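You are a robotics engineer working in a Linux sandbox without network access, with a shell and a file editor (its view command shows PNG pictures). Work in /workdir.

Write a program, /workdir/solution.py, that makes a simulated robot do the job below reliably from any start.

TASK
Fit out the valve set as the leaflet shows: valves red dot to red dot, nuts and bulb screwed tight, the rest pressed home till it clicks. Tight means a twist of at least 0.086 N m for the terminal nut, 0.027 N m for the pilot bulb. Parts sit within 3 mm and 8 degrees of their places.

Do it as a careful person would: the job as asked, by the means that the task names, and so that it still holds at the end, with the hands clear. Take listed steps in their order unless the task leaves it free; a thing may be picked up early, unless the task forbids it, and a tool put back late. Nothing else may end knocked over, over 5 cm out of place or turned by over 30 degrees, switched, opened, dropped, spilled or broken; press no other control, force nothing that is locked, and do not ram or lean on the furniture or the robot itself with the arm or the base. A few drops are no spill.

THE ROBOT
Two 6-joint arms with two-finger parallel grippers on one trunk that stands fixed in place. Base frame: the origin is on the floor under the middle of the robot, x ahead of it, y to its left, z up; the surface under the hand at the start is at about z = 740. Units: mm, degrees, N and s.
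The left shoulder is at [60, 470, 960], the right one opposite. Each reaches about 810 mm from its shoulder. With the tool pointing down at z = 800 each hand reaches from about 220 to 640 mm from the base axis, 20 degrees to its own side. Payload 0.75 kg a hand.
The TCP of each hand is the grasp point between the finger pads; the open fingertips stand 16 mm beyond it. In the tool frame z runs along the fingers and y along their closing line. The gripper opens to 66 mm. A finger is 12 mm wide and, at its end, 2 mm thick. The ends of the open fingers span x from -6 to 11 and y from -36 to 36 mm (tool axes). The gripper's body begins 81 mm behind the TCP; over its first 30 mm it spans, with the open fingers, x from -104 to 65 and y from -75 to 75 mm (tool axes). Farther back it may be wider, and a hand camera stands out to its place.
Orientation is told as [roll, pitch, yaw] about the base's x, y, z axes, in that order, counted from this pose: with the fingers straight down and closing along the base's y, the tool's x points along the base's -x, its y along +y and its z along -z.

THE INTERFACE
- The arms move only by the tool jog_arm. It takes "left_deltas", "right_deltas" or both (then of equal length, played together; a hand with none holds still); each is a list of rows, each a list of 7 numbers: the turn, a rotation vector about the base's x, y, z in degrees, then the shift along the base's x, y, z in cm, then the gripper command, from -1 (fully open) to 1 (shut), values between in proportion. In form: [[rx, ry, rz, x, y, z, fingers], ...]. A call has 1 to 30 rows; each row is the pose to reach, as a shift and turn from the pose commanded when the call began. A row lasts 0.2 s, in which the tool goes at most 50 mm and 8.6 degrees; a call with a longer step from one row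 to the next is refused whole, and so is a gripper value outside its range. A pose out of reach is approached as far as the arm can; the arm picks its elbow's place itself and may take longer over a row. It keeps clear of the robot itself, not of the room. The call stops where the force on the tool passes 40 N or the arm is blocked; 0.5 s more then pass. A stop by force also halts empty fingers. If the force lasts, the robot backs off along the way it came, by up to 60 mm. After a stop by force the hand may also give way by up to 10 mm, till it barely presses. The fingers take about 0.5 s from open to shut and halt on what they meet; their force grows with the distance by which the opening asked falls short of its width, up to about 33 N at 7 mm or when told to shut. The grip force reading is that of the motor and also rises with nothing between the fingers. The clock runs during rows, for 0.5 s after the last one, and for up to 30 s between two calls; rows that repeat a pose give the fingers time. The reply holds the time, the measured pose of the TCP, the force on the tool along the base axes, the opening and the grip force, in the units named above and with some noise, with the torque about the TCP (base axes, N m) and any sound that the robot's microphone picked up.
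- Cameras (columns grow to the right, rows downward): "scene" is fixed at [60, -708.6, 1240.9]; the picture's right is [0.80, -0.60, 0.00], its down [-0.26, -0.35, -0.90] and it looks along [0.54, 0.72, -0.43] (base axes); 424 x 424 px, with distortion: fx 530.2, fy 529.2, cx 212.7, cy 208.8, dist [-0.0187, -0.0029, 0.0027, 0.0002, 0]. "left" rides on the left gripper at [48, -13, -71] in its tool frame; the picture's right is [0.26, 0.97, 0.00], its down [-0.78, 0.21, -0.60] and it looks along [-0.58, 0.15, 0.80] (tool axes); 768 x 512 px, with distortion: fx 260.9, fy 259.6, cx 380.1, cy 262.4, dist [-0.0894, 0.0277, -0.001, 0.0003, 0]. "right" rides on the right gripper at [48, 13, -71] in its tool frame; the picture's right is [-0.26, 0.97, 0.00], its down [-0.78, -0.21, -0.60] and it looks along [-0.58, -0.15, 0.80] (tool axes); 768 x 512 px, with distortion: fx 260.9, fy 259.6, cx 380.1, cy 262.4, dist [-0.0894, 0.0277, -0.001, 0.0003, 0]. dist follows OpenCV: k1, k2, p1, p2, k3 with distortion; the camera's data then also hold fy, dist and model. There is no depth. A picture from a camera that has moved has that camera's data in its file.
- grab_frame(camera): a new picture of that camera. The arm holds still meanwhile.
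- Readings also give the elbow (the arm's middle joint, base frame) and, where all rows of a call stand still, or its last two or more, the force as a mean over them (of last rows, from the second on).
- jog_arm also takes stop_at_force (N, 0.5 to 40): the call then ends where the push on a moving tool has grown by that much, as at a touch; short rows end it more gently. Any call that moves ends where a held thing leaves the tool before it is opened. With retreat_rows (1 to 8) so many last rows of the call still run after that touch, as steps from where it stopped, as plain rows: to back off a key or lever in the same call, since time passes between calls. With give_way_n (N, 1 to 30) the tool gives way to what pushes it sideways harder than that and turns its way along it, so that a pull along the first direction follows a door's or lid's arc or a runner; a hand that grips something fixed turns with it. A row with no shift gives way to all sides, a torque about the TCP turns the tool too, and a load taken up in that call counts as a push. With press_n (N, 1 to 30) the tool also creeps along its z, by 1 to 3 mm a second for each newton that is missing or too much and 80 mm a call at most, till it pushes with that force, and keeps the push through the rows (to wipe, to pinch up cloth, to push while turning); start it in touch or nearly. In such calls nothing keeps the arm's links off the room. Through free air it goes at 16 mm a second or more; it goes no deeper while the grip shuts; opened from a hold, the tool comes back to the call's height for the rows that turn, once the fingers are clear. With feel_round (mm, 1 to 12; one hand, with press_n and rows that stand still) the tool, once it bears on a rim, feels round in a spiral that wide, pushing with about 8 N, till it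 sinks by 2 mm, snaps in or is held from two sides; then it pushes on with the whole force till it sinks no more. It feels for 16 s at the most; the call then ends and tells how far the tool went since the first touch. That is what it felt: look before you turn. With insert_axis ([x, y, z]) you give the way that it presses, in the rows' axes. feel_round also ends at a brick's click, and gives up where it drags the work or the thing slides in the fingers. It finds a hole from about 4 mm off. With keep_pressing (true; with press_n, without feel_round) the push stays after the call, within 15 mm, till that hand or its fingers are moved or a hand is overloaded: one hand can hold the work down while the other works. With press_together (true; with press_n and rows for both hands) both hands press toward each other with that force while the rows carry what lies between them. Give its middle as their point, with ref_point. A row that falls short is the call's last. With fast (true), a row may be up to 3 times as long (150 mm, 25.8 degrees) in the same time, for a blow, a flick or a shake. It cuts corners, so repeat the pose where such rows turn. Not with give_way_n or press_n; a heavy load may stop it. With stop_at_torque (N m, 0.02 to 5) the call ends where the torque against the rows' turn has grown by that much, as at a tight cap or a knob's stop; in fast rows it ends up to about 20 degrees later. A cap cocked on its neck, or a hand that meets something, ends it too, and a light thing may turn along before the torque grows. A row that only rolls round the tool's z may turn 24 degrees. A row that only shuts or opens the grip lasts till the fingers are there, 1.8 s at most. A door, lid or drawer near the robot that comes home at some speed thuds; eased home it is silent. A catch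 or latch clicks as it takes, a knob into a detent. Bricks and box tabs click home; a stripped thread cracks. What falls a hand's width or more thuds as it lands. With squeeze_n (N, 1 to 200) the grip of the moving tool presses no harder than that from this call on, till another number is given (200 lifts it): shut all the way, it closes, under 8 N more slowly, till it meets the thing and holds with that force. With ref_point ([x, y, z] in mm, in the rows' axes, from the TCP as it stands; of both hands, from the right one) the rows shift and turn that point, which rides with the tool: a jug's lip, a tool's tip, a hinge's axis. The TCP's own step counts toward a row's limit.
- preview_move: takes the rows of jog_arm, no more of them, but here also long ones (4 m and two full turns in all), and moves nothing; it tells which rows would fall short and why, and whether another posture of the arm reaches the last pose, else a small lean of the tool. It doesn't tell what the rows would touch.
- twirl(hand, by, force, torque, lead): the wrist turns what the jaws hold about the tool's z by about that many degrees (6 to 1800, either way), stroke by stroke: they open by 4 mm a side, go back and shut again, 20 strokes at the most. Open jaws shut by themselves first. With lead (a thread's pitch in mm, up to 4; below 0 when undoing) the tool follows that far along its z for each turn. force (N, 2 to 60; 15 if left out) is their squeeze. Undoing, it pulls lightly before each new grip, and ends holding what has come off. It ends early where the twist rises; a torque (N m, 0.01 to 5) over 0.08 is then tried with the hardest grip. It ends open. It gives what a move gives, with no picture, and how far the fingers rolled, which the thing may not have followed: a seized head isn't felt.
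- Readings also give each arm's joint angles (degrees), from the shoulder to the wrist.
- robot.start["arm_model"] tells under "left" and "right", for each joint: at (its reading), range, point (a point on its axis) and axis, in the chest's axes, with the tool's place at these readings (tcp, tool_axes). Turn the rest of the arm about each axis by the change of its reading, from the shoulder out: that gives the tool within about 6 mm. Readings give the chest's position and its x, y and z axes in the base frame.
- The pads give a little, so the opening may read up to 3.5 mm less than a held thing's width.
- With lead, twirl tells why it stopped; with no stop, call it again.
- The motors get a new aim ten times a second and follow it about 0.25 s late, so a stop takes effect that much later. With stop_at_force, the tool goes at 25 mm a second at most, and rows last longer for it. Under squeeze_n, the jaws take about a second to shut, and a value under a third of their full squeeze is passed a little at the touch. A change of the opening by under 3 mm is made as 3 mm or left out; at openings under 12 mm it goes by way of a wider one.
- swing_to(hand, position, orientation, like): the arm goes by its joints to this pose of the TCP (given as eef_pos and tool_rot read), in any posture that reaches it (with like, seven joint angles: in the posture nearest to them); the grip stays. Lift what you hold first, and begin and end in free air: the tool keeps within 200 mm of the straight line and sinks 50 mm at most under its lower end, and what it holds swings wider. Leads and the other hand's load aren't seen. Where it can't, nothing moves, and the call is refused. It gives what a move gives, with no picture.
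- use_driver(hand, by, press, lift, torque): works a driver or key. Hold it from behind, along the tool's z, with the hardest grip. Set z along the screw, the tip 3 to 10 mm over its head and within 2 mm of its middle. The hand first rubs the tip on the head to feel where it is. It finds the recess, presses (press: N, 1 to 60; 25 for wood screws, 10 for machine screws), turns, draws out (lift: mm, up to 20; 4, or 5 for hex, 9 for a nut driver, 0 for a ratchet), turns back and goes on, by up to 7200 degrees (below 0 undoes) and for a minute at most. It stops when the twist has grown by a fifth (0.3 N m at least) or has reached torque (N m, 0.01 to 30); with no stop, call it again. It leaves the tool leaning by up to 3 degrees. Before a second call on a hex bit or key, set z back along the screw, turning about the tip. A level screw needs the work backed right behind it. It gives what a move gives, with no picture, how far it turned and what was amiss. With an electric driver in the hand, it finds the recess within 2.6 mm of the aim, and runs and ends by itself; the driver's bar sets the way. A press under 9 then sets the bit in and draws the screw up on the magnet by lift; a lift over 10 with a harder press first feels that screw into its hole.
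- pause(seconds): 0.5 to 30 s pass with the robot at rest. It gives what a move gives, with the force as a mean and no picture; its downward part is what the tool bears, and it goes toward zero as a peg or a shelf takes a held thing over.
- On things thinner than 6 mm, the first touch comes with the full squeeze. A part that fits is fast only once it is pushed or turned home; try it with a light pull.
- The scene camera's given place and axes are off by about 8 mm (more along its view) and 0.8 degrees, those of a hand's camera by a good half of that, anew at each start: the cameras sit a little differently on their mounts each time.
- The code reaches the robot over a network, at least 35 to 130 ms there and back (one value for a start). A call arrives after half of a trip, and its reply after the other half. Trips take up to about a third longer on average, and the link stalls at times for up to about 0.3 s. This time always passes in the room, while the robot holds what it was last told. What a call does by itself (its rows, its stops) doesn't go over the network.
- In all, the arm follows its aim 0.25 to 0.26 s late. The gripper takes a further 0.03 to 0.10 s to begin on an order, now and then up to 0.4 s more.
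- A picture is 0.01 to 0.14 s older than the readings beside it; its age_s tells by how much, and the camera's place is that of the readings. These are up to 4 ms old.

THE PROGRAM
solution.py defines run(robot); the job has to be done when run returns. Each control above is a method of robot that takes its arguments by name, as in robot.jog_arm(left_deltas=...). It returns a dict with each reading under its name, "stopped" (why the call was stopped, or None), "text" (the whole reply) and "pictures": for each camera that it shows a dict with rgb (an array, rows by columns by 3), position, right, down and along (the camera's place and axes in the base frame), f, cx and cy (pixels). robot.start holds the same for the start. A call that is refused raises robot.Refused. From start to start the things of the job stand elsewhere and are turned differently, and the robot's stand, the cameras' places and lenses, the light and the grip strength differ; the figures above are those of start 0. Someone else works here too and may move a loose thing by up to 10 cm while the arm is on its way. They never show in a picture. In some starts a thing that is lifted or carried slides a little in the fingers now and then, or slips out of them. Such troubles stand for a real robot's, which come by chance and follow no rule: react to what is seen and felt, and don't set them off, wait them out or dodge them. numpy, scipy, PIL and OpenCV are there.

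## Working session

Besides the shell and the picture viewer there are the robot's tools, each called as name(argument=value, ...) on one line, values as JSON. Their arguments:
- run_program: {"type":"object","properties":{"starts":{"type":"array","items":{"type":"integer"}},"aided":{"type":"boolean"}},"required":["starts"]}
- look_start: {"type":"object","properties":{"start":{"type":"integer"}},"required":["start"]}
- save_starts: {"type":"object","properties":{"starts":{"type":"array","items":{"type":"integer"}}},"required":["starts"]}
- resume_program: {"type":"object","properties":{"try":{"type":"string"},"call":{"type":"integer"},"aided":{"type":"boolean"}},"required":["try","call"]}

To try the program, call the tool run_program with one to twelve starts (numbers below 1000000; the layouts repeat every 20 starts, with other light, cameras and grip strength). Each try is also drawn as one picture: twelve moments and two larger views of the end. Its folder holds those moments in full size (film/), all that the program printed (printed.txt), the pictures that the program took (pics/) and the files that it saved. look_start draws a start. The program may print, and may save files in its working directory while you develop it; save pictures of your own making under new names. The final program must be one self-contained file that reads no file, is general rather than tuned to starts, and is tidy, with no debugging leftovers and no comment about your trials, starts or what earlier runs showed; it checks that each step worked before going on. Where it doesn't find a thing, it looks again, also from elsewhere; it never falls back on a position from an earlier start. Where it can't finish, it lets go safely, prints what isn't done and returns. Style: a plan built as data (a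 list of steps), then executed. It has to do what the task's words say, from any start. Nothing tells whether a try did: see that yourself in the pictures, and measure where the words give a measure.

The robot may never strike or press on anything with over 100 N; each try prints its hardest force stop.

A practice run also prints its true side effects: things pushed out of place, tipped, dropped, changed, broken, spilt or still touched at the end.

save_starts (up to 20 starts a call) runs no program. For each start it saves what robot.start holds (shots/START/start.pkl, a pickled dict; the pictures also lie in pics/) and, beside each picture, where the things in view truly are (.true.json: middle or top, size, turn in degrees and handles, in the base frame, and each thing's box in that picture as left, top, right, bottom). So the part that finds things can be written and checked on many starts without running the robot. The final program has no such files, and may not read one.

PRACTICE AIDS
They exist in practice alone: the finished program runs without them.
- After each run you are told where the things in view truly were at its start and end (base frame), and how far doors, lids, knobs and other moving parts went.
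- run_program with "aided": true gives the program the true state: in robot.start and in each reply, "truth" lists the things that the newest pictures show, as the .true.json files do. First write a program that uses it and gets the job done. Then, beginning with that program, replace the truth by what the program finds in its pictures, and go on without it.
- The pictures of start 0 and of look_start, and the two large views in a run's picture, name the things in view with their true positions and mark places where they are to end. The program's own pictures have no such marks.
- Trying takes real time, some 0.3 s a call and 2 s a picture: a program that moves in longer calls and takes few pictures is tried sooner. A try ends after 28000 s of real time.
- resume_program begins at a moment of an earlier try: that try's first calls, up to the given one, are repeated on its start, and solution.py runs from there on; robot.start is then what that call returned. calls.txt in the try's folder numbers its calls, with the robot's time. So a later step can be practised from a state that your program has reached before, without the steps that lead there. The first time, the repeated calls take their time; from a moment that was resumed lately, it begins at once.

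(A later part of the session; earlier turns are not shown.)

run_program(starts=[400,401,402,403,414,417,418,419,408,411,409,406])

```text
start 400: the program ran to its end; ended at 1644 s after 1146 calls; force stops 0; side effects: none; picture: runs/023_start400/film.png
truly, at the start (base frame, mm): valve set case middle [566.0, -2.0, 777.0], turned -86.0 degrees; copper strap middle [504.0, -246.0, 760.0], turned -94.0 degrees; silvered valve middle [473.0, 234.0, 791.0], turned -85.0 degrees; silvered valve middle [600.0, 244.0, 791.0], turned -85.0 degrees; silvered valve middle [409.0, 228.0, 791.0], turned -85.0 degrees; blue valve middle [536.0, 239.0, 791.0], turned -85.0 degrees; red coil middle [574.0, 300.0, 787.0], turned -85.0 degrees; green coil middle [425.0, 288.0, 787.0], turned -85.0 degrees; yellow coil middle [500.0, 294.0, 787.0], turned -85.0 degrees; plug-in condenser middle [549.0, -308.0, 773.0], turned -94.0 degrees; resistor cartridge middle [553.0, -250.0, 754.0], turned -94.0 degrees; tuning wheel middle [618.0, -250.0, 758.0], turned -94.0 degrees; tuning wheel middle [613.0, -310.0, 758.0], turned -94.0 degrees; small knob middle [464.0, -239.0, 756.0], turned -94.0 degrees; small knob middle [460.0, -299.0, 756.0], turned -94.0 degrees; terminal nut middle [423.0, -237.0, 753.0], turned -94.0 degrees
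truly, at the end (base frame, mm): valve set case middle [560.0, -5.0, 777.0], turned -89.0 degrees; copper strap middle [503.0, -110.0, 808.0], turned -89.0 degrees; silvered valve middle [621.0, 32.0, 837.0], turned -89.0 degrees; silvered valve middle [618.0, 105.0, 837.0], turned -89.0 degrees; silvered valve middle [622.0, -41.0, 837.0], turned -88.0 degrees; blue valve middle [623.0, -113.0, 837.0], turned -89.0 degrees; red coil middle [559.0, 115.0, 832.0], turned -88.0 degrees; green coil middle [560.0, 69.0, 832.0], turned 92.0 degrees; yellow coil middle [561.0, 23.0, 832.0], turned -88.0 degrees; plug-in condenser middle [564.0, -83.0, 816.0], turned -89.0 degrees; resistor cartridge middle [563.0, -30.0, 802.0], turned -89.0 degrees; tuning wheel middle [500.0, 108.0, 804.0], turned -29.0 degrees; tuning wheel middle [501.0, 50.0, 804.0], turned -134.0 degrees; small knob middle [500.0, -3.0, 803.0], turned -33.0 degrees; small knob middle [501.0, -41.0, 803.0], turned -47.0 degrees; terminal nut middle [502.0, -87.0, 811.0], turned 1.0 degrees
left knob: the right knob is not where it was
   at call 675
All parts are fitted.
cpu 70 calls 1143

start 401: the program ran to its end; ended at 1538 s after 1143 calls; force stops 0; side effects: none; picture: runs/023_start401/film.png
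truly, at the start (base frame, mm): valve set case middle [573.0, -6.0, 777.0], turned -91.0 degrees; copper strap middle [512.0, -256.0, 760.0], turned -80.0 degrees; silvered valve middle [560.0, 259.0, 791.0], turned -84.0 degrees; silvered valve middle [687.0, 273.0, 791.0], turned -84.0 degrees; silvered valve middle [496.0, 252.0, 791.0], turned -84.0 degrees; blue valve middle [623.0, 266.0, 791.0], turned -84.0 degrees; red coil middle [660.0, 328.0, 787.0], turned -84.0 degrees; green coil middle [511.0, 312.0, 787.0], turned -84.0 degrees; yellow coil middle [585.0, 320.0, 787.0], turned -84.0 degrees; plug-in condenser middle [571.0, -305.0, 773.0], turned -80.0 degrees; resistor cartridge middle [560.0, -248.0, 754.0], turned -80.0 degrees; tuning wheel middle [623.0, -234.0, 758.0], turned -80.0 degrees; tuning wheel middle [633.0, -293.0, 758.0], turned -80.0 degrees; small knob middle [471.0, -259.0, 756.0], turned -80.0 degrees; small knob middle [481.0, -318.0, 756.0], turned -80.0 degrees; terminal nut middle [431.0, -266.0, 753.0], turned -80.0 degrees
truly, at the end (base frame, mm): valve set case middle [572.0, -7.0, 777.0], turned -92.0 degrees; copper strap middle [509.0, -109.0, 808.0], turned -92.0 degrees; silvered valve middle [634.0, 28.0, 837.0], turned -91.0 degrees; silvered valve middle [634.0, 101.0, 837.0], turned -92.0 degrees; silvered valve middle [630.0, -46.0, 838.0], turned -92.0 degrees; blue valve middle [630.0, -117.0, 837.0], turned -91.0 degrees; red coil middle [577.0, 113.0, 832.0], turned -90.0 degrees; green coil middle [576.0, 67.0, 832.0], turned -90.0 degrees; yellow coil middle [575.0, 21.0, 832.0], turned -91.0 degrees; plug-in condenser middle [572.0, -85.0, 816.0], turned -92.0 degrees; resistor cartridge middle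 [573.0, -32.0, 802.0], turned -92.0 degrees; tuning wheel middle [517.0, 110.0, 804.0], turned -31.0 degrees; tuning wheel middle [516.0, 52.0, 804.0], turned -47.0 degrees; small knob middle [512.0, -1.0, 803.0], turned -16.0 degrees; small knob middle [511.0, -39.0, 803.0], turned -16.0 degrees; terminal nut middle [510.0, -85.0, 811.0], turned 175.0 degrees
All parts are fitted.
cpu 60 calls 1141

start 402: the program ran to its end; ended at 1522 s after 984 calls; force stops 0; side effects: none; picture: runs/023_start402/film.png
truly, at the start (base frame, mm): valve set case middle [502.0, -97.0, 777.0], turned -95.0 degrees; copper strap middle [537.0, -327.0, 760.0], turned -86.0 degrees; silvered valve middle [467.0, 165.0, 791.0], turned -106.0 degrees; silvered valve middle [590.0, 129.0, 791.0], turned -106.0 degrees; silvered valve middle [406.0, 183.0, 791.0], turned -106.0 degrees; blue valve middle [529.0, 147.0, 791.0], turned -106.0 degrees; red coil middle [586.0, 191.0, 787.0], turned -106.0 degrees; green coil middle [442.0, 233.0, 787.0], turned -106.0 degrees; yellow coil middle [514.0, 212.0, 787.0], turned -106.0 degrees; plug-in condenser middle [591.0, -381.0, 773.0], turned -86.0 degrees; resistor cartridge middle [586.0, -324.0, 754.0], turned -86.0 degrees; tuning wheel middle [650.0, -315.0, 758.0], turned -86.0 degrees; tuning wheel middle [655.0, -374.0, 758.0], turned -86.0 degrees; small knob middle [497.0, -327.0, 756.0], turned -86.0 degrees; small knob middle [501.0, -386.0, 756.0], turned -86.0 degrees; terminal nut middle [456.0, -330.0, 753.0], turned -86.0 degrees
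truly, at the end (base frame, mm): valve set case middle [501.0, -97.0, 777.0], turned -96.0 degrees; copper strap middle [431.0, -194.0, 808.0], turned -96.0 degrees; silvered valve middle [565.0, -69.0, 837.0], turned -96.0 degrees; silvered valve middle [573.0, 5.0, 837.0], turned -95.0 degrees; silvered valve middle [557.0, -139.0, 837.0], turned -96.0 degrees; blue valve middle [551.0, -211.0, 837.0], turned -96.0 degrees; red coil middle [515.0, 22.0, 832.0], turned -95.0 degrees; green coil middle [510.0, -24.0, 832.0], turned -96.0 degrees; yellow coil middle [506.0, -70.0, 832.0], turned -96.0 degrees; plug-in condenser middle [495.0, -175.0, 816.0], turned -96.0 degrees; resistor cartridge middle [500.0, -122.0, 802.0], turned -96.0 degrees; tuning wheel middle [455.0, 23.0, 804.0], turned -51.0 degrees; tuning wheel middle [449.0, -35.0, 804.0], turned -36.0 degrees; small knob middle [442.0, -87.0, 803.0], turned -51.0 degrees; small knob middle [438.0, -125.0, 803.0], turned -65.0 degrees; terminal nut middle [433.0, -171.0, 811.0], turned 7.0 degrees
All parts are fitted.
cpu 61 calls 982

start 403: the program ran to its end; ended at 1432 s after 945 calls; force stops 0; side effects: none; picture: runs/023_start403/film.png
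truly, at the start (base frame, mm): valve set case middle [507.0, -1.0, 777.0], turned -95.0 degrees; copper strap middle [508.0, -238.0, 760.0], turned -88.0 degrees; silvered valve middle [471.0, 231.0, 791.0], turned -97.0 degrees; silvered valve middle [598.0, 216.0, 791.0], turned -97.0 degrees; silvered valve middle [407.0, 239.0, 791.0], turned -97.0 degrees; blue valve middle [535.0, 224.0, 791.0], turned -97.0 degrees; red coil middle [584.0, 276.0, 787.0], turned -97.0 degrees; green coil middle [435.0, 294.0, 787.0], turned -97.0 degrees; yellow coil middle [510.0, 285.0, 787.0], turned -97.0 degrees; plug-in condenser middle [560.0, -294.0, 773.0], turned -88.0 degrees; resistor cartridge middle [557.0, -236.0, 754.0], turned -88.0 degrees; tuning wheel middle [621.0, -230.0, 758.0], turned -88.0 degrees; tuning wheel middle [624.0, -290.0, 758.0], turned -88.0 degrees; small knob middle [468.0, -236.0, 756.0], turned -88.0 degrees; small knob middle [470.0, -296.0, 756.0], turned -88.0 degrees; terminal nut middle [427.0, -237.0, 753.0], turned -88.0 degrees
truly, at the end (base frame, mm): valve set case middle [505.0, -3.0, 777.0], turned -95.0 degrees; copper strap middle [436.0, -100.0, 808.0], turned -95.0 degrees; silvered valve middle [569.0, 28.0, 837.0], turned -95.0 degrees; silvered valve middle [575.0, 100.0, 837.0], turned -96.0 degrees; silvered valve middle [562.0, -44.0, 837.0], turned -95.0 degrees; blue valve middle [555.0, -117.0, 837.0], turned -96.0 degrees; red coil middle [518.0, 117.0, 832.0], turned -95.0 degrees; green coil middle [514.0, 71.0, 832.0], turned -94.0 degrees; yellow coil middle [509.0, 25.0, 832.0], turned -94.0 degrees; plug-in condenser middle [500.0, -81.0, 816.0], turned -95.0 degrees; resistor cartridge middle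 [505.0, -29.0, 802.0], turned -95.0 degrees; tuning wheel middle [458.0, 117.0, 804.0], turned -21.0 degrees; tuning wheel middle [452.0, 59.0, 804.0], turned -36.0 degrees; small knob middle [445.0, 7.0, 803.0], turned -35.0 degrees; small knob middle [442.0, -31.0, 803.0], turned -50.0 degrees; terminal nut middle [438.0, -77.0, 811.0], turned -9.0 degrees
All parts are fitted.
cpu 52 calls 944

start 414: the program ran to its end; ended at 1410 s after 957 calls; force stops 0; side effects: none; picture: runs/023_start414/film.png
truly, at the start (base frame, mm): valve set case middle [495.0, 4.0, 777.0], turned -91.0 degrees; copper strap middle [500.0, -240.0, 760.0], turned -94.0 degrees; silvered valve middle [462.0, 229.0, 791.0], turned -93.0 degrees; silvered valve middle [590.0, 223.0, 791.0], turned -93.0 degrees; silvered valve middle [398.0, 232.0, 791.0], turned -93.0 degrees; blue valve middle [526.0, 226.0, 791.0], turned -93.0 degrees; red coil middle [572.0, 282.0, 787.0], turned -93.0 degrees; green coil middle [422.0, 289.0, 787.0], turned -93.0 degrees; yellow coil middle [497.0, 286.0, 787.0], turned -93.0 degrees; plug-in condenser middle [546.0, -301.0, 773.0], turned -94.0 degrees; resistor cartridge middle [549.0, -243.0, 754.0], turned -94.0 degrees; tuning wheel middle [614.0, -243.0, 758.0], turned -94.0 degrees; tuning wheel middle [610.0, -303.0, 758.0], turned -94.0 degrees; small knob middle [460.0, -233.0, 756.0], turned -94.0 degrees; small knob middle [456.0, -293.0, 756.0], turned -94.0 degrees; terminal nut middle [419.0, -230.0, 753.0], turned -94.0 degrees
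truly, at the end (base frame, mm): valve set case middle [493.0, 3.0, 777.0], turned -92.0 degrees; copper strap middle [430.0, -98.0, 808.0], turned -92.0 degrees; silvered valve middle [555.0, 38.0, 837.0], turned -92.0 degrees; silvered valve middle [556.0, 110.0, 837.0], turned -92.0 degrees; silvered valve middle [553.0, -34.0, 837.0], turned -91.0 degrees; blue valve middle [550.0, -106.0, 837.0], turned -92.0 degrees; red coil middle [499.0, 123.0, 832.0], turned -91.0 degrees; green coil middle [497.0, 77.0, 832.0], turned -92.0 degrees; yellow coil middle [496.0, 31.0, 832.0], turned -91.0 degrees; plug-in condenser middle [492.0, -75.0, 816.0], turned -92.0 degrees; resistor cartridge middle [494.0, -23.0, 802.0], turned -92.0 degrees; tuning wheel middle [438.0, 120.0, 804.0], turned -17.0 degrees; tuning wheel middle [437.0, 62.0, 804.0], turned -32.0 degrees; small knob middle [433.0, 9.0, 803.0], turned -77.0 degrees; small knob middle [432.0, -29.0, 803.0], turned -77.0 degrees; terminal nut middle [430.0, -75.0, 811.0], turned -5.0 degrees
All parts are fitted.
cpu 52 calls 957

start 417: the program ran to its end; ended at 1516 s after 1029 calls; force stops 0; side effects: none; picture: runs/023_start417/film.png
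truly, at the start (base frame, mm): valve set case middle [575.0, 2.0, 777.0], turned -83.0 degrees; copper strap middle [557.0, -251.0, 760.0], turned -80.0 degrees; silvered valve middle [476.0, 285.0, 791.0], turned -116.0 degrees; silvered valve middle [592.0, 230.0, 791.0], turned -116.0 degrees; silvered valve middle [418.0, 313.0, 791.0], turned -116.0 degrees; blue valve middle [534.0, 257.0, 791.0], turned -116.0 degrees; red coil middle [598.0, 291.0, 787.0], turned -116.0 degrees; green coil middle [462.0, 356.0, 787.0], turned -116.0 degrees; yellow coil middle [530.0, 323.0, 787.0], turned -116.0 degrees; plug-in condenser middle [617.0, -299.0, 773.0], turned -80.0 degrees; resistor cartridge middle [606.0, -242.0, 754.0], turned -80.0 degrees; tuning wheel middle [668.0, -227.0, 758.0], turned -80.0 degrees; tuning wheel middle [679.0, -286.0, 758.0], turned -80.0 degrees; small knob middle [517.0, -254.0, 756.0], turned -80.0 degrees; small knob middle [528.0, -313.0, 756.0], turned -80.0 degrees; terminal nut middle [477.0, -262.0, 753.0], turned -80.0 degrees
truly, at the end (base frame, mm): valve set case middle [573.0, 0.0, 777.0], turned -84.0 degrees; copper strap middle [524.0, -109.0, 808.0], turned -83.0 degrees; silvered valve middle [629.0, 43.0, 837.0], turned -84.0 degrees; silvered valve middle [621.0, 115.0, 837.0], turned -84.0 degrees; silvered valve middle [637.0, -30.0, 837.0], turned -83.0 degrees; blue valve middle [644.0, -102.0, 837.0], turned -83.0 degrees; red coil middle [562.0, 120.0, 832.0], turned -84.0 degrees; green coil middle [567.0, 74.0, 832.0], turned 98.0 degrees; yellow coil middle [572.0, 28.0, 832.0], turned -84.0 degrees; plug-in condenser middle [583.0, -77.0, 816.0], turned -84.0 degrees; resistor cartridge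 middle [577.0, -26.0, 802.0], turned -84.0 degrees; tuning wheel middle [503.0, 108.0, 804.0], turned -24.0 degrees; tuning wheel middle [509.0, 50.0, 804.0], turned -54.0 degrees; small knob middle [513.0, -2.0, 803.0], turned -24.0 degrees; small knob middle [517.0, -40.0, 803.0], turned -24.0 degrees; terminal nut middle [521.0, -86.0, 811.0], turned 34.0 degrees
All parts are fitted.
cpu 61 calls 1028

start 418: the program ran to its end; ended at 1352 s after 950 calls; force stops 0; side effects: none; picture: runs/023_start418/film.png
truly, at the start (base frame, mm): valve set case middle [492.0, -3.0, 777.0], turned -85.0 degrees; copper strap middle [543.0, -251.0, 760.0], turned -83.0 degrees; silvered valve middle [473.0, 222.0, 791.0], turned -86.0 degrees; silvered valve middle [601.0, 231.0, 791.0], turned -86.0 degrees; silvered valve middle [409.0, 217.0, 791.0], turned -86.0 degrees; blue valve middle [537.0, 226.0, 791.0], turned -86.0 degrees; red coil middle [575.0, 288.0, 787.0], turned -86.0 degrees; green coil middle [426.0, 276.0, 787.0], turned -86.0 degrees; yellow coil middle [500.0, 282.0, 787.0], turned -86.0 degrees; plug-in condenser middle [599.0, -303.0, 773.0], turned -83.0 degrees; resistor cartridge middle [592.0, -246.0, 754.0], turned -83.0 degrees; tuning wheel middle [655.0, -234.0, 758.0], turned -83.0 degrees; tuning wheel middle [662.0, -294.0, 758.0], turned -83.0 degrees; small knob middle [502.0, -252.0, 756.0], turned -83.0 degrees; small knob middle [509.0, -312.0, 756.0], turned -83.0 degrees; terminal nut middle [462.0, -257.0, 753.0], turned -83.0 degrees
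truly, at the end (base frame, mm): valve set case middle [491.0, -4.0, 777.0], turned -86.0 degrees; copper strap middle [440.0, -111.0, 808.0], turned -86.0 degrees; silvered valve middle [549.0, 37.0, 837.0], turned -86.0 degrees; silvered valve middle [544.0, 108.0, 837.0], turned -86.0 degrees; silvered valve middle [554.0, -34.0, 837.0], turned -84.0 degrees; blue valve middle [561.0, -107.0, 837.0], turned -86.0 degrees; red coil middle [484.0, 116.0, 832.0], turned -86.0 degrees; green coil middle [488.0, 70.0, 832.0], turned -86.0 degrees; yellow coil middle [491.0, 24.0, 832.0], turned -85.0 degrees; plug-in condenser middle [499.0, -81.0, 816.0], turned -86.0 degrees; resistor cartridge middle [495.0, -31.0, 802.0], turned -86.0 degrees; tuning wheel middle [425.0, 106.0, 804.0], turned -11.0 degrees; tuning wheel middle [429.0, 48.0, 804.0], turned -55.0 degrees; small knob middle [431.0, -5.0, 803.0], turned -56.0 degrees; small knob middle [434.0, -42.0, 803.0], turned -56.0 degrees; terminal nut middle [438.0, -88.0, 811.0], turned 16.0 degrees
All parts are fitted.
cpu 54 calls 949

start 419: the program ran to its end; ended at 1396 s after 931 calls; force stops 0; side effects: none; picture: runs/023_start419/film.png
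truly, at the start (base frame, mm): valve set case middle [489.0, 5.0, 777.0], turned -87.0 degrees; copper strap middle [472.0, -247.0, 760.0], turned -77.0 degrees; silvered valve middle [493.0, 260.0, 791.0], turned -92.0 degrees; silvered valve middle [621.0, 256.0, 791.0], turned -92.0 degrees; silvered valve middle [429.0, 262.0, 791.0], turned -92.0 degrees; blue valve middle [557.0, 258.0, 791.0], turned -92.0 degrees; red coil middle [602.0, 315.0, 787.0], turned -92.0 degrees; green coil middle [452.0, 319.0, 787.0], turned -92.0 degrees; yellow coil middle [527.0, 317.0, 787.0], turned -92.0 degrees; plug-in condenser middle [533.0, -293.0, 773.0], turned -77.0 degrees; resistor cartridge middle [520.0, -237.0, 754.0], turned -77.0 degrees; tuning wheel middle [582.0, -219.0, 758.0], turned -77.0 degrees; tuning wheel middle [595.0, -277.0, 758.0], turned -77.0 degrees; small knob middle [432.0, -252.0, 756.0], turned -77.0 degrees; small knob middle [445.0, -311.0, 756.0], turned -77.0 degrees; terminal nut middle [392.0, -261.0, 753.0], turned -77.0 degrees
truly, at the end (base frame, mm): valve set case middle [488.0, 4.0, 777.0], turned -88.0 degrees; copper strap middle [432.0, -101.0, 808.0], turned -89.0 degrees; silvered valve middle [548.0, 43.0, 837.0], turned -88.0 degrees; silvered valve middle [544.0, 116.0, 837.0], turned -88.0 degrees; silvered valve middle [550.0, -29.0, 837.0], turned -88.0 degrees; blue valve middle [553.0, -102.0, 837.0], turned -88.0 degrees; red coil middle [485.0, 124.0, 832.0], turned -87.0 degrees; green coil middle [487.0, 78.0, 832.0], turned -87.0 degrees; yellow coil middle [489.0, 32.0, 832.0], turned -87.0 degrees; plug-in condenser middle [492.0, -74.0, 816.0], turned -88.0 degrees; resistor cartridge middle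 [491.0, -22.0, 802.0], turned -88.0 degrees; tuning wheel middle [425.0, 117.0, 804.0], turned 3.0 degrees; tuning wheel middle [428.0, 59.0, 804.0], turned -28.0 degrees; small knob middle [427.0, 6.0, 803.0], turned -88.0 degrees; small knob middle [429.0, -32.0, 803.0], turned -58.0 degrees; terminal nut middle [431.0, -78.0, 811.0], turned 14.0 degrees
All parts are fitted.
cpu 54 calls 931

start 408: the program ran to its end; ended at 1465 s after 1007 calls; force stops 0; side effects: none; picture: runs/023_start408/film.png
truly, at the start (base frame, mm): valve set case middle [543.0, 4.0, 777.0], turned -94.0 degrees; copper strap middle [494.0, -222.0, 760.0], turned -92.0 degrees; silvered valve middle [536.0, 265.0, 791.0], turned -91.0 degrees; silvered valve middle [664.0, 264.0, 791.0], turned -91.0 degrees; silvered valve middle [472.0, 266.0, 791.0], turned -91.0 degrees; blue valve middle [600.0, 265.0, 791.0], turned -91.0 degrees; red coil middle [643.0, 322.0, 787.0], turned -91.0 degrees; green coil middle [493.0, 324.0, 787.0], turned -91.0 degrees; yellow coil middle [568.0, 323.0, 787.0], turned -91.0 degrees; plug-in condenser middle [541.0, -282.0, 773.0], turned -92.0 degrees; resistor cartridge middle [543.0, -224.0, 754.0], turned -92.0 degrees; tuning wheel middle [608.0, -223.0, 758.0], turned -92.0 degrees; tuning wheel middle [605.0, -283.0, 758.0], turned -92.0 degrees; small knob middle [454.0, -217.0, 756.0], turned -92.0 degrees; small knob middle [451.0, -277.0, 756.0], turned -92.0 degrees; terminal nut middle [413.0, -215.0, 753.0], turned -92.0 degrees
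truly, at the end (base frame, mm): valve set case middle [542.0, 4.0, 777.0], turned -94.0 degrees; copper strap middle [476.0, -95.0, 808.0], turned -94.0 degrees; silvered valve middle [604.0, 35.0, 837.0], turned -93.0 degrees; silvered valve middle [609.0, 108.0, 837.0], turned -93.0 degrees; silvered valve middle [600.0, -37.0, 837.0], turned -93.0 degrees; blue valve middle [596.0, -109.0, 837.0], turned -94.0 degrees; red coil middle [552.0, 123.0, 832.0], turned -94.0 degrees; green coil middle [549.0, 77.0, 832.0], turned -95.0 degrees; yellow coil middle [546.0, 32.0, 832.0], turned -92.0 degrees; plug-in condenser middle [539.0, -74.0, 816.0], turned -94.0 degrees; resistor cartridge middle [543.0, -22.0, 802.0], turned -94.0 degrees; tuning wheel middle [492.0, 122.0, 804.0], turned -34.0 degrees; tuning wheel middle [488.0, 64.0, 804.0], turned -124.0 degrees; small knob middle [483.0, 12.0, 803.0], turned -124.0 degrees; small knob middle [480.0, -26.0, 803.0], turned -49.0 degrees; terminal nut middle [477.0, -72.0, 811.0], turned -13.0 degrees
All parts are fitted.
cpu 58 calls 1006

start 411: the program ran to its end; ended at 1479 s after 1046 calls; force stops 0; side effects: none; picture: runs/023_start411/film.png
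truly, at the start (base frame, mm): valve set case middle [559.0, -8.0, 777.0], turned -84.0 degrees; copper strap middle [433.0, -254.0, 760.0], turned -83.0 degrees; silvered valve middle [464.0, 242.0, 791.0], turned -72.0 degrees; silvered valve middle [586.0, 282.0, 791.0], turned -72.0 degrees; silvered valve middle [404.0, 222.0, 791.0], turned -72.0 degrees; blue valve middle [525.0, 262.0, 791.0], turned -72.0 degrees; red coil middle [548.0, 330.0, 787.0], turned -72.0 degrees; green coil middle [405.0, 284.0, 787.0], turned -72.0 degrees; yellow coil middle [477.0, 307.0, 787.0], turned -72.0 degrees; plug-in condenser middle [490.0, -305.0, 773.0], turned -83.0 degrees; resistor cartridge middle [482.0, -247.0, 754.0], turned -83.0 degrees; tuning wheel middle [545.0, -235.0, 758.0], turned -83.0 degrees; tuning wheel middle [553.0, -295.0, 758.0], turned -83.0 degrees; small knob middle [393.0, -255.0, 756.0], turned -83.0 degrees; small knob middle [400.0, -315.0, 756.0], turned -83.0 degrees; terminal nut middle [352.0, -260.0, 753.0], turned -83.0 degrees
truly, at the end (base frame, mm): valve set case middle [556.0, -10.0, 777.0], turned -85.0 degrees; copper strap middle [506.0, -118.0, 808.0], turned -85.0 degrees; silvered valve middle [614.0, 32.0, 837.0], turned -85.0 degrees; silvered valve middle [607.0, 104.0, 837.0], turned -84.0 degrees; silvered valve middle [620.0, -41.0, 837.0], turned -84.0 degrees; blue valve middle [628.0, -112.0, 837.0], turned -84.0 degrees; red coil middle [548.0, 110.0, 832.0], turned -84.0 degrees; green coil middle [552.0, 64.0, 832.0], turned 96.0 degrees; yellow coil middle [556.0, 18.0, 832.0], turned -85.0 degrees; plug-in condenser middle [566.0, -87.0, 816.0], turned 95.0 degrees; resistor cartridge middle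 [561.0, -36.0, 802.0], turned -85.0 degrees; tuning wheel middle [488.0, 99.0, 804.0], turned -145.0 degrees; tuning wheel middle [494.0, 42.0, 804.0], turned -130.0 degrees; small knob middle [496.0, -11.0, 803.0], turned -10.0 degrees; small knob middle [500.0, -49.0, 803.0], turned -115.0 degrees; terminal nut middle [504.0, -95.0, 811.0], turned -6.0 degrees
All parts are fitted.
cpu 57 calls 1044

start 409: the program ran to its end; ended at 1777 s after 1230 calls; force stops 1, the hardest at 42 N; side effects: none; picture: runs/023_start409/film.png
truly, at the start (base frame, mm): valve set case middle [498.0, -2.0, 777.0], turned -87.0 degrees; copper strap middle [526.0, -263.0, 760.0], turned -114.0 degrees; silvered valve middle [492.0, 274.0, 791.0], turned -99.0 degrees; silvered valve middle [618.0, 253.0, 791.0], turned -99.0 degrees; silvered valve middle [428.0, 284.0, 791.0], turned -99.0 degrees; blue valve middle [555.0, 263.0, 791.0], turned -99.0 degrees; red coil middle [606.0, 314.0, 787.0], turned -99.0 degrees; green coil middle [458.0, 338.0, 787.0], turned -99.0 degrees; yellow coil middle [532.0, 326.0, 787.0], turned -99.0 degrees; plug-in condenser middle [548.0, -337.0, 773.0], turned -114.0 degrees; resistor cartridge middle [571.0, -283.0, 754.0], turned -114.0 degrees; tuning wheel middle [632.0, -306.0, 758.0], turned -114.0 degrees; tuning wheel middle [607.0, -361.0, 758.0], turned -114.0 degrees; small knob middle [491.0, -243.0, 756.0], turned -114.0 degrees; small knob middle [467.0, -298.0, 756.0], turned -114.0 degrees; terminal nut middle [454.0, -226.0, 753.0], turned -114.0 degrees
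truly, at the end (base frame, mm): valve set case middle [496.0, -4.0, 777.0], turned -87.0 degrees; copper strap middle [442.0, -109.0, 808.0], turned -87.0 degrees; silvered valve middle [556.0, 36.0, 837.0], turned -87.0 degrees; silvered valve middle [551.0, 108.0, 837.0], turned -88.0 degrees; silvered valve middle [559.0, -36.0, 837.0], turned -87.0 degrees; blue valve middle [562.0, -109.0, 837.0], turned -88.0 degrees; red coil middle [492.0, 116.0, 832.0], turned -87.0 degrees; green coil middle [494.0, 71.0, 832.0], turned -87.0 degrees; yellow coil middle [496.0, 25.0, 832.0], turned -86.0 degrees; plug-in condenser middle [502.0, -81.0, 816.0], turned -87.0 degrees; resistor cartridge middle [499.0, -29.0, 802.0], turned -87.0 degrees; tuning wheel middle [432.0, 108.0, 804.0], turned -104.0 degrees; tuning wheel middle [435.0, 51.0, 804.0], turned -57.0 degrees; small knob middle [436.0, -3.0, 803.0], turned -102.0 degrees; small knob middle [438.0, -40.0, 803.0], turned -88.0 degrees; terminal nut middle [440.0, -86.0, 811.0], turned -30.0 degrees
first valve: the first valve does not go in
   at call 1000
first valve: the first valve is not in its socket
   at call 1116
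first valve: the first valve is not in its socket
   at call 1147
first valve: the first valve does not click home
   at call 1187
first valve: the first valve does not stand as it did
   at call 1191
All parts are fitted.
cpu 73 calls 1229

start 406: the program ran to its end; ended at 1401 s after 983 calls; force stops 0; side effects: none; picture: runs/023_start406/film.png
truly, at the start (base frame, mm): valve set case middle [547.0, 3.0, 777.0], turned -86.0 degrees; copper strap middle [488.0, -229.0, 760.0], turned -93.0 degrees; silvered valve middle [542.0, 244.0, 791.0], turned -80.0 degrees; silvered valve middle [668.0, 266.0, 791.0], turned -80.0 degrees; silvered valve middle [479.0, 233.0, 791.0], turned -80.0 degrees; blue valve middle [605.0, 255.0, 791.0], turned -80.0 degrees; red coil middle [637.0, 319.0, 787.0], turned -80.0 degrees; green coil middle [489.0, 293.0, 787.0], turned -80.0 degrees; yellow coil middle [563.0, 306.0, 787.0], turned -80.0 degrees; plug-in condenser middle [535.0, -290.0, 773.0], turned -93.0 degrees; resistor cartridge middle [537.0, -232.0, 754.0], turned -93.0 degrees; tuning wheel middle [602.0, -232.0, 758.0], turned -93.0 degrees; tuning wheel middle [599.0, -291.0, 758.0], turned -93.0 degrees; small knob middle [448.0, -223.0, 756.0], turned -93.0 degrees; small knob middle [445.0, -283.0, 756.0], turned -93.0 degrees; terminal nut middle [407.0, -221.0, 753.0], turned -93.0 degrees
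truly, at the end (base frame, mm): valve set case middle [548.0, 3.0, 777.0], turned -86.0 degrees; copper strap middle [495.0, -103.0, 808.0], turned -86.0 degrees; silvered valve middle [606.0, 44.0, 837.0], turned -85.0 degrees; silvered valve middle [601.0, 116.0, 837.0], turned -86.0 degrees; silvered valve middle [611.0, -30.0, 837.0], turned -86.0 degrees; blue valve middle [616.0, -102.0, 837.0], turned -86.0 degrees; red coil middle [541.0, 123.0, 832.0], turned -85.0 degrees; green coil middle [545.0, 77.0, 832.0], turned -85.0 degrees; yellow coil middle [548.0, 31.0, 832.0], turned -86.0 degrees; plug-in condenser middle [555.0, -74.0, 816.0], turned -86.0 degrees; resistor cartridge middle [551.0, -22.0, 802.0], turned -86.0 degrees; tuning wheel middle [482.0, 114.0, 804.0], turned -26.0 degrees; tuning wheel middle [486.0, 56.0, 804.0], turned -131.0 degrees; small knob middle [487.0, 3.0, 803.0], turned -131.0 degrees; small knob middle [490.0, -35.0, 803.0], turned -116.0 degrees; terminal nut middle [493.0, -81.0, 811.0], turned -43.0 degrees
All parts are fitted.
cpu 56 calls 983
```

```bash
cd /workdir; ls; wc -l src/* solution.py; cat dev/build.py; ls runs | tail -15
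```

```text
dev
m1.png
m2.png
pics
runs
shots
solution.py
src
start0
top.log
v.png
v2.png
v_007.png
v_016.png
    99 src/00_head.py
   209 src/10_shape.py
   218 src/20_picture.py
   161 src/30_models.py
   188 src/40_arm.py
   208 src/50_world.py
   185 src/60_planner.py
   155 src/70_hands.py
   181 src/75_seeker.py
   331 src/80_fitter.py
    85 src/90_plan.py
  2119 solution.py
  4139 total
import glob,sys,re
extra=sys.argv[1:]
src=sorted(glob.glob('/workdir/src/*.py'))
text='\n\n'.join(open(f).read().strip('\n')+'\n' for f in src)
if extra==['final']:
    text=''.join(l for l in text.splitlines(True) if not l.strip().startswith('note('))
else:
    text+='\n\n'+open('/workdir/dev/debug.py').read()
    for f in extra: text+='\n\n'+open('/workdir/dev/'+f).read()
    text+='\n_run=run\ndef run(robot):\n    c=time.process_time()\n    try: _run(Spy(robot))\n    finally: print("cpu %.0f calls %d"%(time.process_time()-c,_N["call"]))\n'
compile(text,'solution.py','exec'); open('/workdir/solution.py','w').write(text); print(len(text.splitlines()),'lines')
022_start311
022_start318
022_start319
023_start400
023_start401
023_start402
023_start403
023_start406
023_start408
023_start409
023_start411
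023_start414
023_start417
023_start418
023_start419
```

```bash
cd /workdir; cat src/80_fitter*
```

```text
# ----------------------------------------------------------------------------------------
# The actions that a step of the plan is made of. Each one checks its own result and does
# only what is still wanting, so that a step can be begun again after a trouble.
# ----------------------------------------------------------------------------------------
ATTEMPTS, TOUCHES = 7, 15
GRIP_PUSHES, TOP_PUSHES = (10, 14, 18, 22, 26, 30), (12, 18, 24, 28, 32, 35, 37, 37, 39, 39, 42, 45)     # N


class Probing:
    """Where a hole may be, counted from where it is seen, after the touches that have missed it."""

    def __init__(self):
        self.places = np.indices((21, 21)).reshape(2, -1).T / 2 - 5
        self.chance = self.bell((0, 0), 0.9) + 0.04 * self.bell((0, 0), 2.2)

    def bell(self, middle, width):
        return np.exp(-0.5 * ((self.places - middle) ** 2).sum(1) / width ** 2)

    def missed(self, place):
        self.chance *= 1 - 0.8 * self.bell(place, 0.85)

    def best(self):
        return np.r_[max(self.places, key=lambda place: self.chance @ self.bell(place, 0.9)), 0]


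class Fitter(Seeker):
    grasp = None                        # by which the held part was taken
    source = None                       # where it was taken from: its parent and its pose on that

    def __init__(self, world, plan):
        super().__init__(world)
        self.plan = plan

    def seat(self, step):
        return self.world.pose(self.case) @ step.place

    def offset(self, step):
        """By how much the middle of the step's part is off its place."""
        part = self.world.parts[step.name]
        at, middle = inverse(self.seat(step)) @ self.world.pose(part), part.kind.top / 2 * UP
        note('STATE', at[:3, 3], 'tilt', at[:2, 2] / RAD, 'yaw', heading(at[:, 0]))
        return carry(at, middle) - middle

    def seated(self, step):
        """Whether the part stands free on or in its socket."""
        part, off = self.world.parts[step.name], self.offset(step)
        return (part.parent is self.case and norm(off[:2]) < 3.5 and off[2] < part.kind.caught + 1.5
                and angle_between(self.world.pose(part)[:3, 2], UP) < 12)

    def pick(self, part, grasp):
        world, arm, kind = self.world, grasp.arm, part.kind
        goal = lambda: world.pose(part) @ grasp.pick
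        tallest = max(world.pose(p)[2, 3] + p.kind.top for p in world.parts.values() if p.parent is part.parent)
        self.use(arm)
        arm.open(kind.width + kind.room)
        self.travel(arm, above(goal(), max(26, tallest + 12 - carry(goal(), FINGERTIPS)[2])))
        self.check_neighbours(arm, self.sight(arm, part), part)
        self.glide(arm, above(goal(), 16))
        self.sight(arm, part)
        if self.settle(arm, goal(), FINGERTIPS)[2] > 4.5:
            raise Trouble(f'the fingers did not get down beside the {part.name}')
        arm.open(0, squeeze_n=kind.squeeze)
        note('closed', arm.width)
        if not -4.5 < arm.width - kind.width < 1.5:
            part.mirages.append(world.pose(part)[:3, 3])
            raise Trouble(f'the fingers did not close on the {part.name}')
        self.grasp, self.source, self.depth_error = grasp, (part.parent, part.at), 0.0
        world.attach(part, arm)
        part.at = shifted(part.at, (0, -carry(part.at, kind.top / 2 * UP)[1], 0)) @ grasp.pick @ inverse(grasp.place)
        arm.held = part
        self.rise(arm, 28)
        world.sounds.clear()
        self.look_at_held(arm, self.source[0] or self.case)

    def lower(self, arm, stand, place, entry, caught):
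        """Lowers the held part to a pose on a stand or the table, feeling for the hole; tells whether it went in."""
        world, part, probing, drift, rim = self.world, arm.held, Probing(), np.zeros(3), entry + 1
        there = lambda: world.pose(stand) @ place if stand else place
        goal = lambda shift: self.planner.within_reach(arm, shifted(there(), shift) @ inverse(part.at), part.at[:3, 3])
        self.travel(arm, above(there(), entry + 28) @ inverse(part.at))
        self.look_at_held(arm, stand or self.case)
        for count in range(TOUCHES):
            probe = probing.best()
            self.glide(arm, goal(probe + (entry + 9) * UP - drift))
            if count % 3 == 0:
                self.look_at_held(arm, stand or self.case)
            landing = probe
            for aimed in (*np.arange(entry + 5.5, 0.5, -3.5), -1.5):
                self.glide(arm, goal(probe + aimed * UP - drift))
                foot = (world.pose(part) - there())[:3, 3]
                note('FOOT', aimed, foot, 'probe', probe[:2], 'drift', drift)
                if aimed > entry:
                    landing = foot
                    drift = np.clip(drift + 0.6 * (foot - probe - aimed * UP) * [1, 1, 0], -3, 3)
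                elif foot[2] > aimed + 2.6:
                    break
            if foot[2] < caught + rim - entry - 1 and norm(foot[:2]) < 6:
                return True
            note('missed', foot)
            probing.missed((landing + foot)[:2] / 2)
            rim += 0.5 * np.clip(foot[2] - rim, 0, 3)
        return False

    def let_go(self, arm, parent, at):
        part, arm.held = arm.held, None
        self.world.attach(part, parent, at)
        arm.relax()
        arm.open(part.kind.width + part.kind.room)

    def set_down(self, arm, stand, place):
        """Sets the held part down on the table or back where it came from."""
        part, depth = arm.held, arm.held.kind.sunk if stand else 0
        went_in = self.lower(arm, stand, place, depth + 1, max(3.5, depth - 4))
        at = self.world.pose(stand) @ place if stand else place
        self.let_go(arm, stand, shifted(at, (self.world.pose(part) - at)[:3, 3] * [1, 1, 0]))
        part.lost = not went_in
        self.rise(arm, 35)

    def put_back(self, arm):
        parent, at = self.source
        self.set_down(arm, parent, at @ self.grasp.pick @ inverse(self.grasp.place))

    def find(self, step):
        store = self.world.pose(self.world.stands[step.stand]) @ pose(step.store)
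        return self.seek(self.world.parts[step.name], [self.seat(step), store])

    def fetch(self, step):
        """Takes the part up so that it can be fitted, standing it on the table once if that is easier."""
        part, planner = self.world.parts[step.name], self.planner
        if part.lost and not self.find(step):
            raise Trouble(f'the {part.name} was not found')
        if self.arm.held or self.seated(step) and not part.stuck:
            return
        part.home = part.stuck = False
        grasp = planner.grasp(part, self.world.pose(part), self.seat(step))
        if part.kind.stands and (grasp is None or grasp.cost > 8 and part.parent):
            detour = planner.by_way_of_table(part, self.world.pose(part), self.seat(step), grasp.cost - 3 if grasp else 60)
            if detour:
                note('via table', detour[0].arm.side, detour[0].cost)
                self.pick(part, detour[0])
                self.set_down(detour[0].arm, None, detour[1])
                grasp = planner.grasp(part, self.world.pose(part), self.seat(step))
        if grasp is None:
            raise Trouble(f'the {part.name} is out of reach')
        note('grasp', grasp.arm.side, grasp.cost, -np.arcsin(grasp.place[2, 0]) / RAD, grasp.stroke)
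        self.pick(part, grasp)

    def insert(self, step):
        """Lowers the part into its socket or onto its post, as far as it goes freely."""
        if self.arm.held and not self.lower(self.arm, self.case, step.place, step.kind.entry, step.kind.caught):
            raise BadGrip(f'the {step.name} does not go in')

    def lay(self, step):
        if self.arm.held:
            self.let_go(self.arm, self.case, self.seat(step))
            self.rise(self.arm, 30)

    def push(self, arm, tool, point, forces):
        """Pushes down until it clicks or that point of the tool sinks past its place; steers a tipping part back."""
        steer = np.zeros(3)
        for force in forces:
            off = carry(self.world.tool(arm), point) - carry(tool, point)
            note('push', force, off[2], off[:2], 'steer', steer[:2], arm.force)
            if self.world.clicked() or off[2] < -4:
                break
            steer = steer - 0.5 * (off - np.clip(off, -0.7, 0.7)) * [1, 1, 0]
            steer *= 4 / max(4, norm(steer))
            if arm.bear_down(self.world.joints(arm, above(tool, off[2] - 0.5)), point, steer - force * UP):
                break
        note('pushed', carry(self.world.tool(arm), point) - carry(tool, point))
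        arm.relax()

    def press(self, step):
        """Presses the part home till it clicks: in the grip, or else with the fingertips from above."""
        part, arm, kind = self.world.parts[step.name], self.arm, step.kind
        if arm.held:
            tool = self.planner.within_reach(arm, self.seat(step) @ inverse(part.at), part.at[:3, 3])
            self.push(arm, tool, carry(part.at, (kind.tips + kind.bite) * UP), GRIP_PUSHES)
            if not self.world.clicked():
                self.look_at_held(arm, self.case)
                if self.offset(step)[2] > kind.caught:
                    raise Trouble(f'the {part.name} is not in its socket')
            self.let_go(arm, self.case, self.seat(step) if self.world.clicked() else self.world.pose(part))
            self.rise(arm, 30)
        if not self.world.clicked():
            self.press_from_above(step)
        part.home, part.stuck = self.world.clicked(), not self.world.clicked()
        if part.stuck:
            raise Trouble(f'the {part.name} does not click home')

    def press_from_above(self, step):
        part = self.world.parts[step.name]
        arm, opening, tool, point = self.planner.fingertips_on(part, self.seat(step))
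        self.use(arm)
        self.travel(arm, above(self.seat(step) @ tool, 28))
        arm.open(opening)
        at = self.seen_seated(step, (0.7, 0.7, 1.5, 2.5, 2.5, 2))
        self.world.attach(part, self.case, self.seat(step) @ at)
        tool, top = self.seat(step) @ tool, part.kind.top * UP
        landing = shifted(tool, (carry(self.world.pose(part), top) - carry(self.seat(step), top)) * [1, 1, 0])
        note('landing', (landing - tool)[:2, 3], twist_between(pose(), at))
        self.settle(arm, above(landing, part.kind.caught + 3), point)
        for height in np.arange(part.kind.caught - 1, -2, -3):
            self.glide(arm, above(landing, height))
            if (carry(self.world.tool(arm), point) - carry(tool, point))[2] > height + 2:
                break
        self.push(arm, tool, point, TOP_PUSHES)
        self.rise(arm, 30)

    def seen_seated(self, step, doubts):
        """Where the part is seen to sit, in the frame of its seat."""
        part = self.world.parts[step.name]
        picture = self.look(self.arm, self.case, without=part)
        support, at = self.fit_part(self.arm, picture, part, self.world.pose(part), [np.diag(doubts)])
        at = inverse(self.seat(step)) @ at
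        if support < 0.2 or norm(at[:2, 3]) > 4:
            raise Trouble(f'the {part.name} is not seen in its place')
        return at

    def confirm(self, step):
        at = self.seen_seated(step, (0.7, 0.7, 1.5, 1, 1, 1.5))
        note('SEATED', twist_between(pose(), at))

    def stroke(self, step, squeeze):
        """Turns the part clockwise with that squeeze, or the bare fingers with none; returns the twist at the end."""
        arm, grasp, kind = self.arm, self.grasp, step.kind
        if squeeze:
            arm.open(0, squeeze_n=squeeze)
            if arm.width < kind.width - 5:
                raise Trouble(f'the fingers did not close on the {step.name}')
        self.swivel(arm, self.seat(step), grasp.place, -grasp.stroke, push=1.5, rest=0)
        twist = arm.twist_about(self.seat(step)[:3, 3] + (arm.told - self.world.tool(arm))[:3, 3])
        note('stroke', squeeze, 'twist', twist, 'tz', arm.torque[2], 'w', arm.width)
        if squeeze:
            arm.open(kind.width + kind.room)
        self.swivel(arm, self.seat(step), grasp.place, 0)
        return twist

    def reach_round(self, step):
        """Brings the open fingers round a part that stands on its thread."""
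        part, seat = self.world.parts[step.name], self.seat(step)
        if self.arm.held:
            self.swivel(self.arm, above(seat, self.offset(step)[2]), inverse(part.at), -self.grasp.stroke, push=4)
            self.let_go(self.arm, self.case, above(seat, self.offset(step)[2]))
            self.swivel(self.arm, seat, self.grasp.place, 0)
            return
        self.grasp = self.planner.grasp(part, seat, seat)
        if self.grasp is None:
            raise Trouble(f'the {part.name} is out of reach')
        self.use(self.grasp.arm)
        self.arm.open(part.kind.width + part.kind.room)
        self.travel(self.arm, above(seat @ self.grasp.place, 30))
        self.look(self.arm, self.case, without=part)
        self.settle(self.arm, self.seat(step) @ self.grasp.place, FINGERTIPS)

    def screw(self, step):
        """Screws the part down stroke by stroke, until the twist has stayed over the tight mark three times."""
        part, kind = self.world.parts[step.name], step.kind
        if part.home:
            return
        self.reach_round(step)
        idle, twists = np.mean([self.stroke(step, 0) for _ in range(3)]), []
        for count in range(int(kind.turning / self.grasp.stroke) + 8):
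            if count % 2 == 0 or twists:
                height = self.seen_seated(step, (0.5, 0.5, 2, 1.5, 1.5, 1.5))[2, 3]
                self.world.attach(part, self.case, above(self.seat(step), height))
                note('HEIGHT', count, height, 'idle', idle)
            firm = height < 1.5 and (twists or count % 3 == 0)
            twist = self.stroke(step, kind.last_squeeze if firm else kind.squeeze) - idle
            twists = twists + [twist * bool(firm)] if twist > 0.045 and height < 1.5 else []
            part.home = len(twists) >= 3 and min(twists[-3:]) > 0 and np.mean(twists[-3:]) > kind.twist + 0.01
            if part.home:
                note('tight', count, np.array(twists))
                break
        self.rise(self.arm, 30)
        if not part.home:
            raise Trouble(f'the {part.name} does not come tight')

    def get_clear(self):
        """Lets go of what the hand grips without carrying it, and lifts the hand."""
        arm = self.arm
        arm.relax()
        for part in self.world.parts.values():
            if part.parent is arm and part is not arm.held:
                at = self.world.pose(part)
                self.world.attach(part, None, above(at, TABLE - at[2, 3]))
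        if not arm.held and arm.fingers == 1:
            arm.open(arm.width + 10)
        if self.world.tool(arm)[2, 3] < 930:
            self.rise(arm, 35)

    def recover(self, step, trouble):
        """Clears the hand after a trouble, and has the parts looked for whose places are in doubt."""
        self.get_clear()
        if self.arm.held and isinstance(trouble, BadGrip):
            self.put_back(self.arm)
        if not self.arm.held:
            self.world.parts[step.name].lost = not self.world.parts[step.name].stuck
            for other in self.plan:
                part = self.world.parts[other.name]
                if other is not step and part.lost and part.searches == 0:
                    self.find(other)

    def carry_out(self, step):
        trouble = None
        self.world.sounds.clear()
        for _ in range(ATTEMPTS):
            try:
                if trouble:
                    self.recover(step, trouble)
                for action in step.actions:
                    getattr(self, action)(step)
                return
            except Trouble as new:
                trouble = new
                print(f'{step.name}: {trouble}')
                note('TROUBLE', trouble)
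        raise trouble

    def withdraw(self):
        """Puts down what is still held, and takes both hands away from the work."""
        for _ in range(3):
            try:
                self.get_clear()
                if self.arm.held:
                    self.put_back(self.arm)
                for arm in self.world.arms.values():
                    self.stand_by(arm)
                return
            except Trouble as trouble:
                print(f'withdrawing: {trouble}')
```

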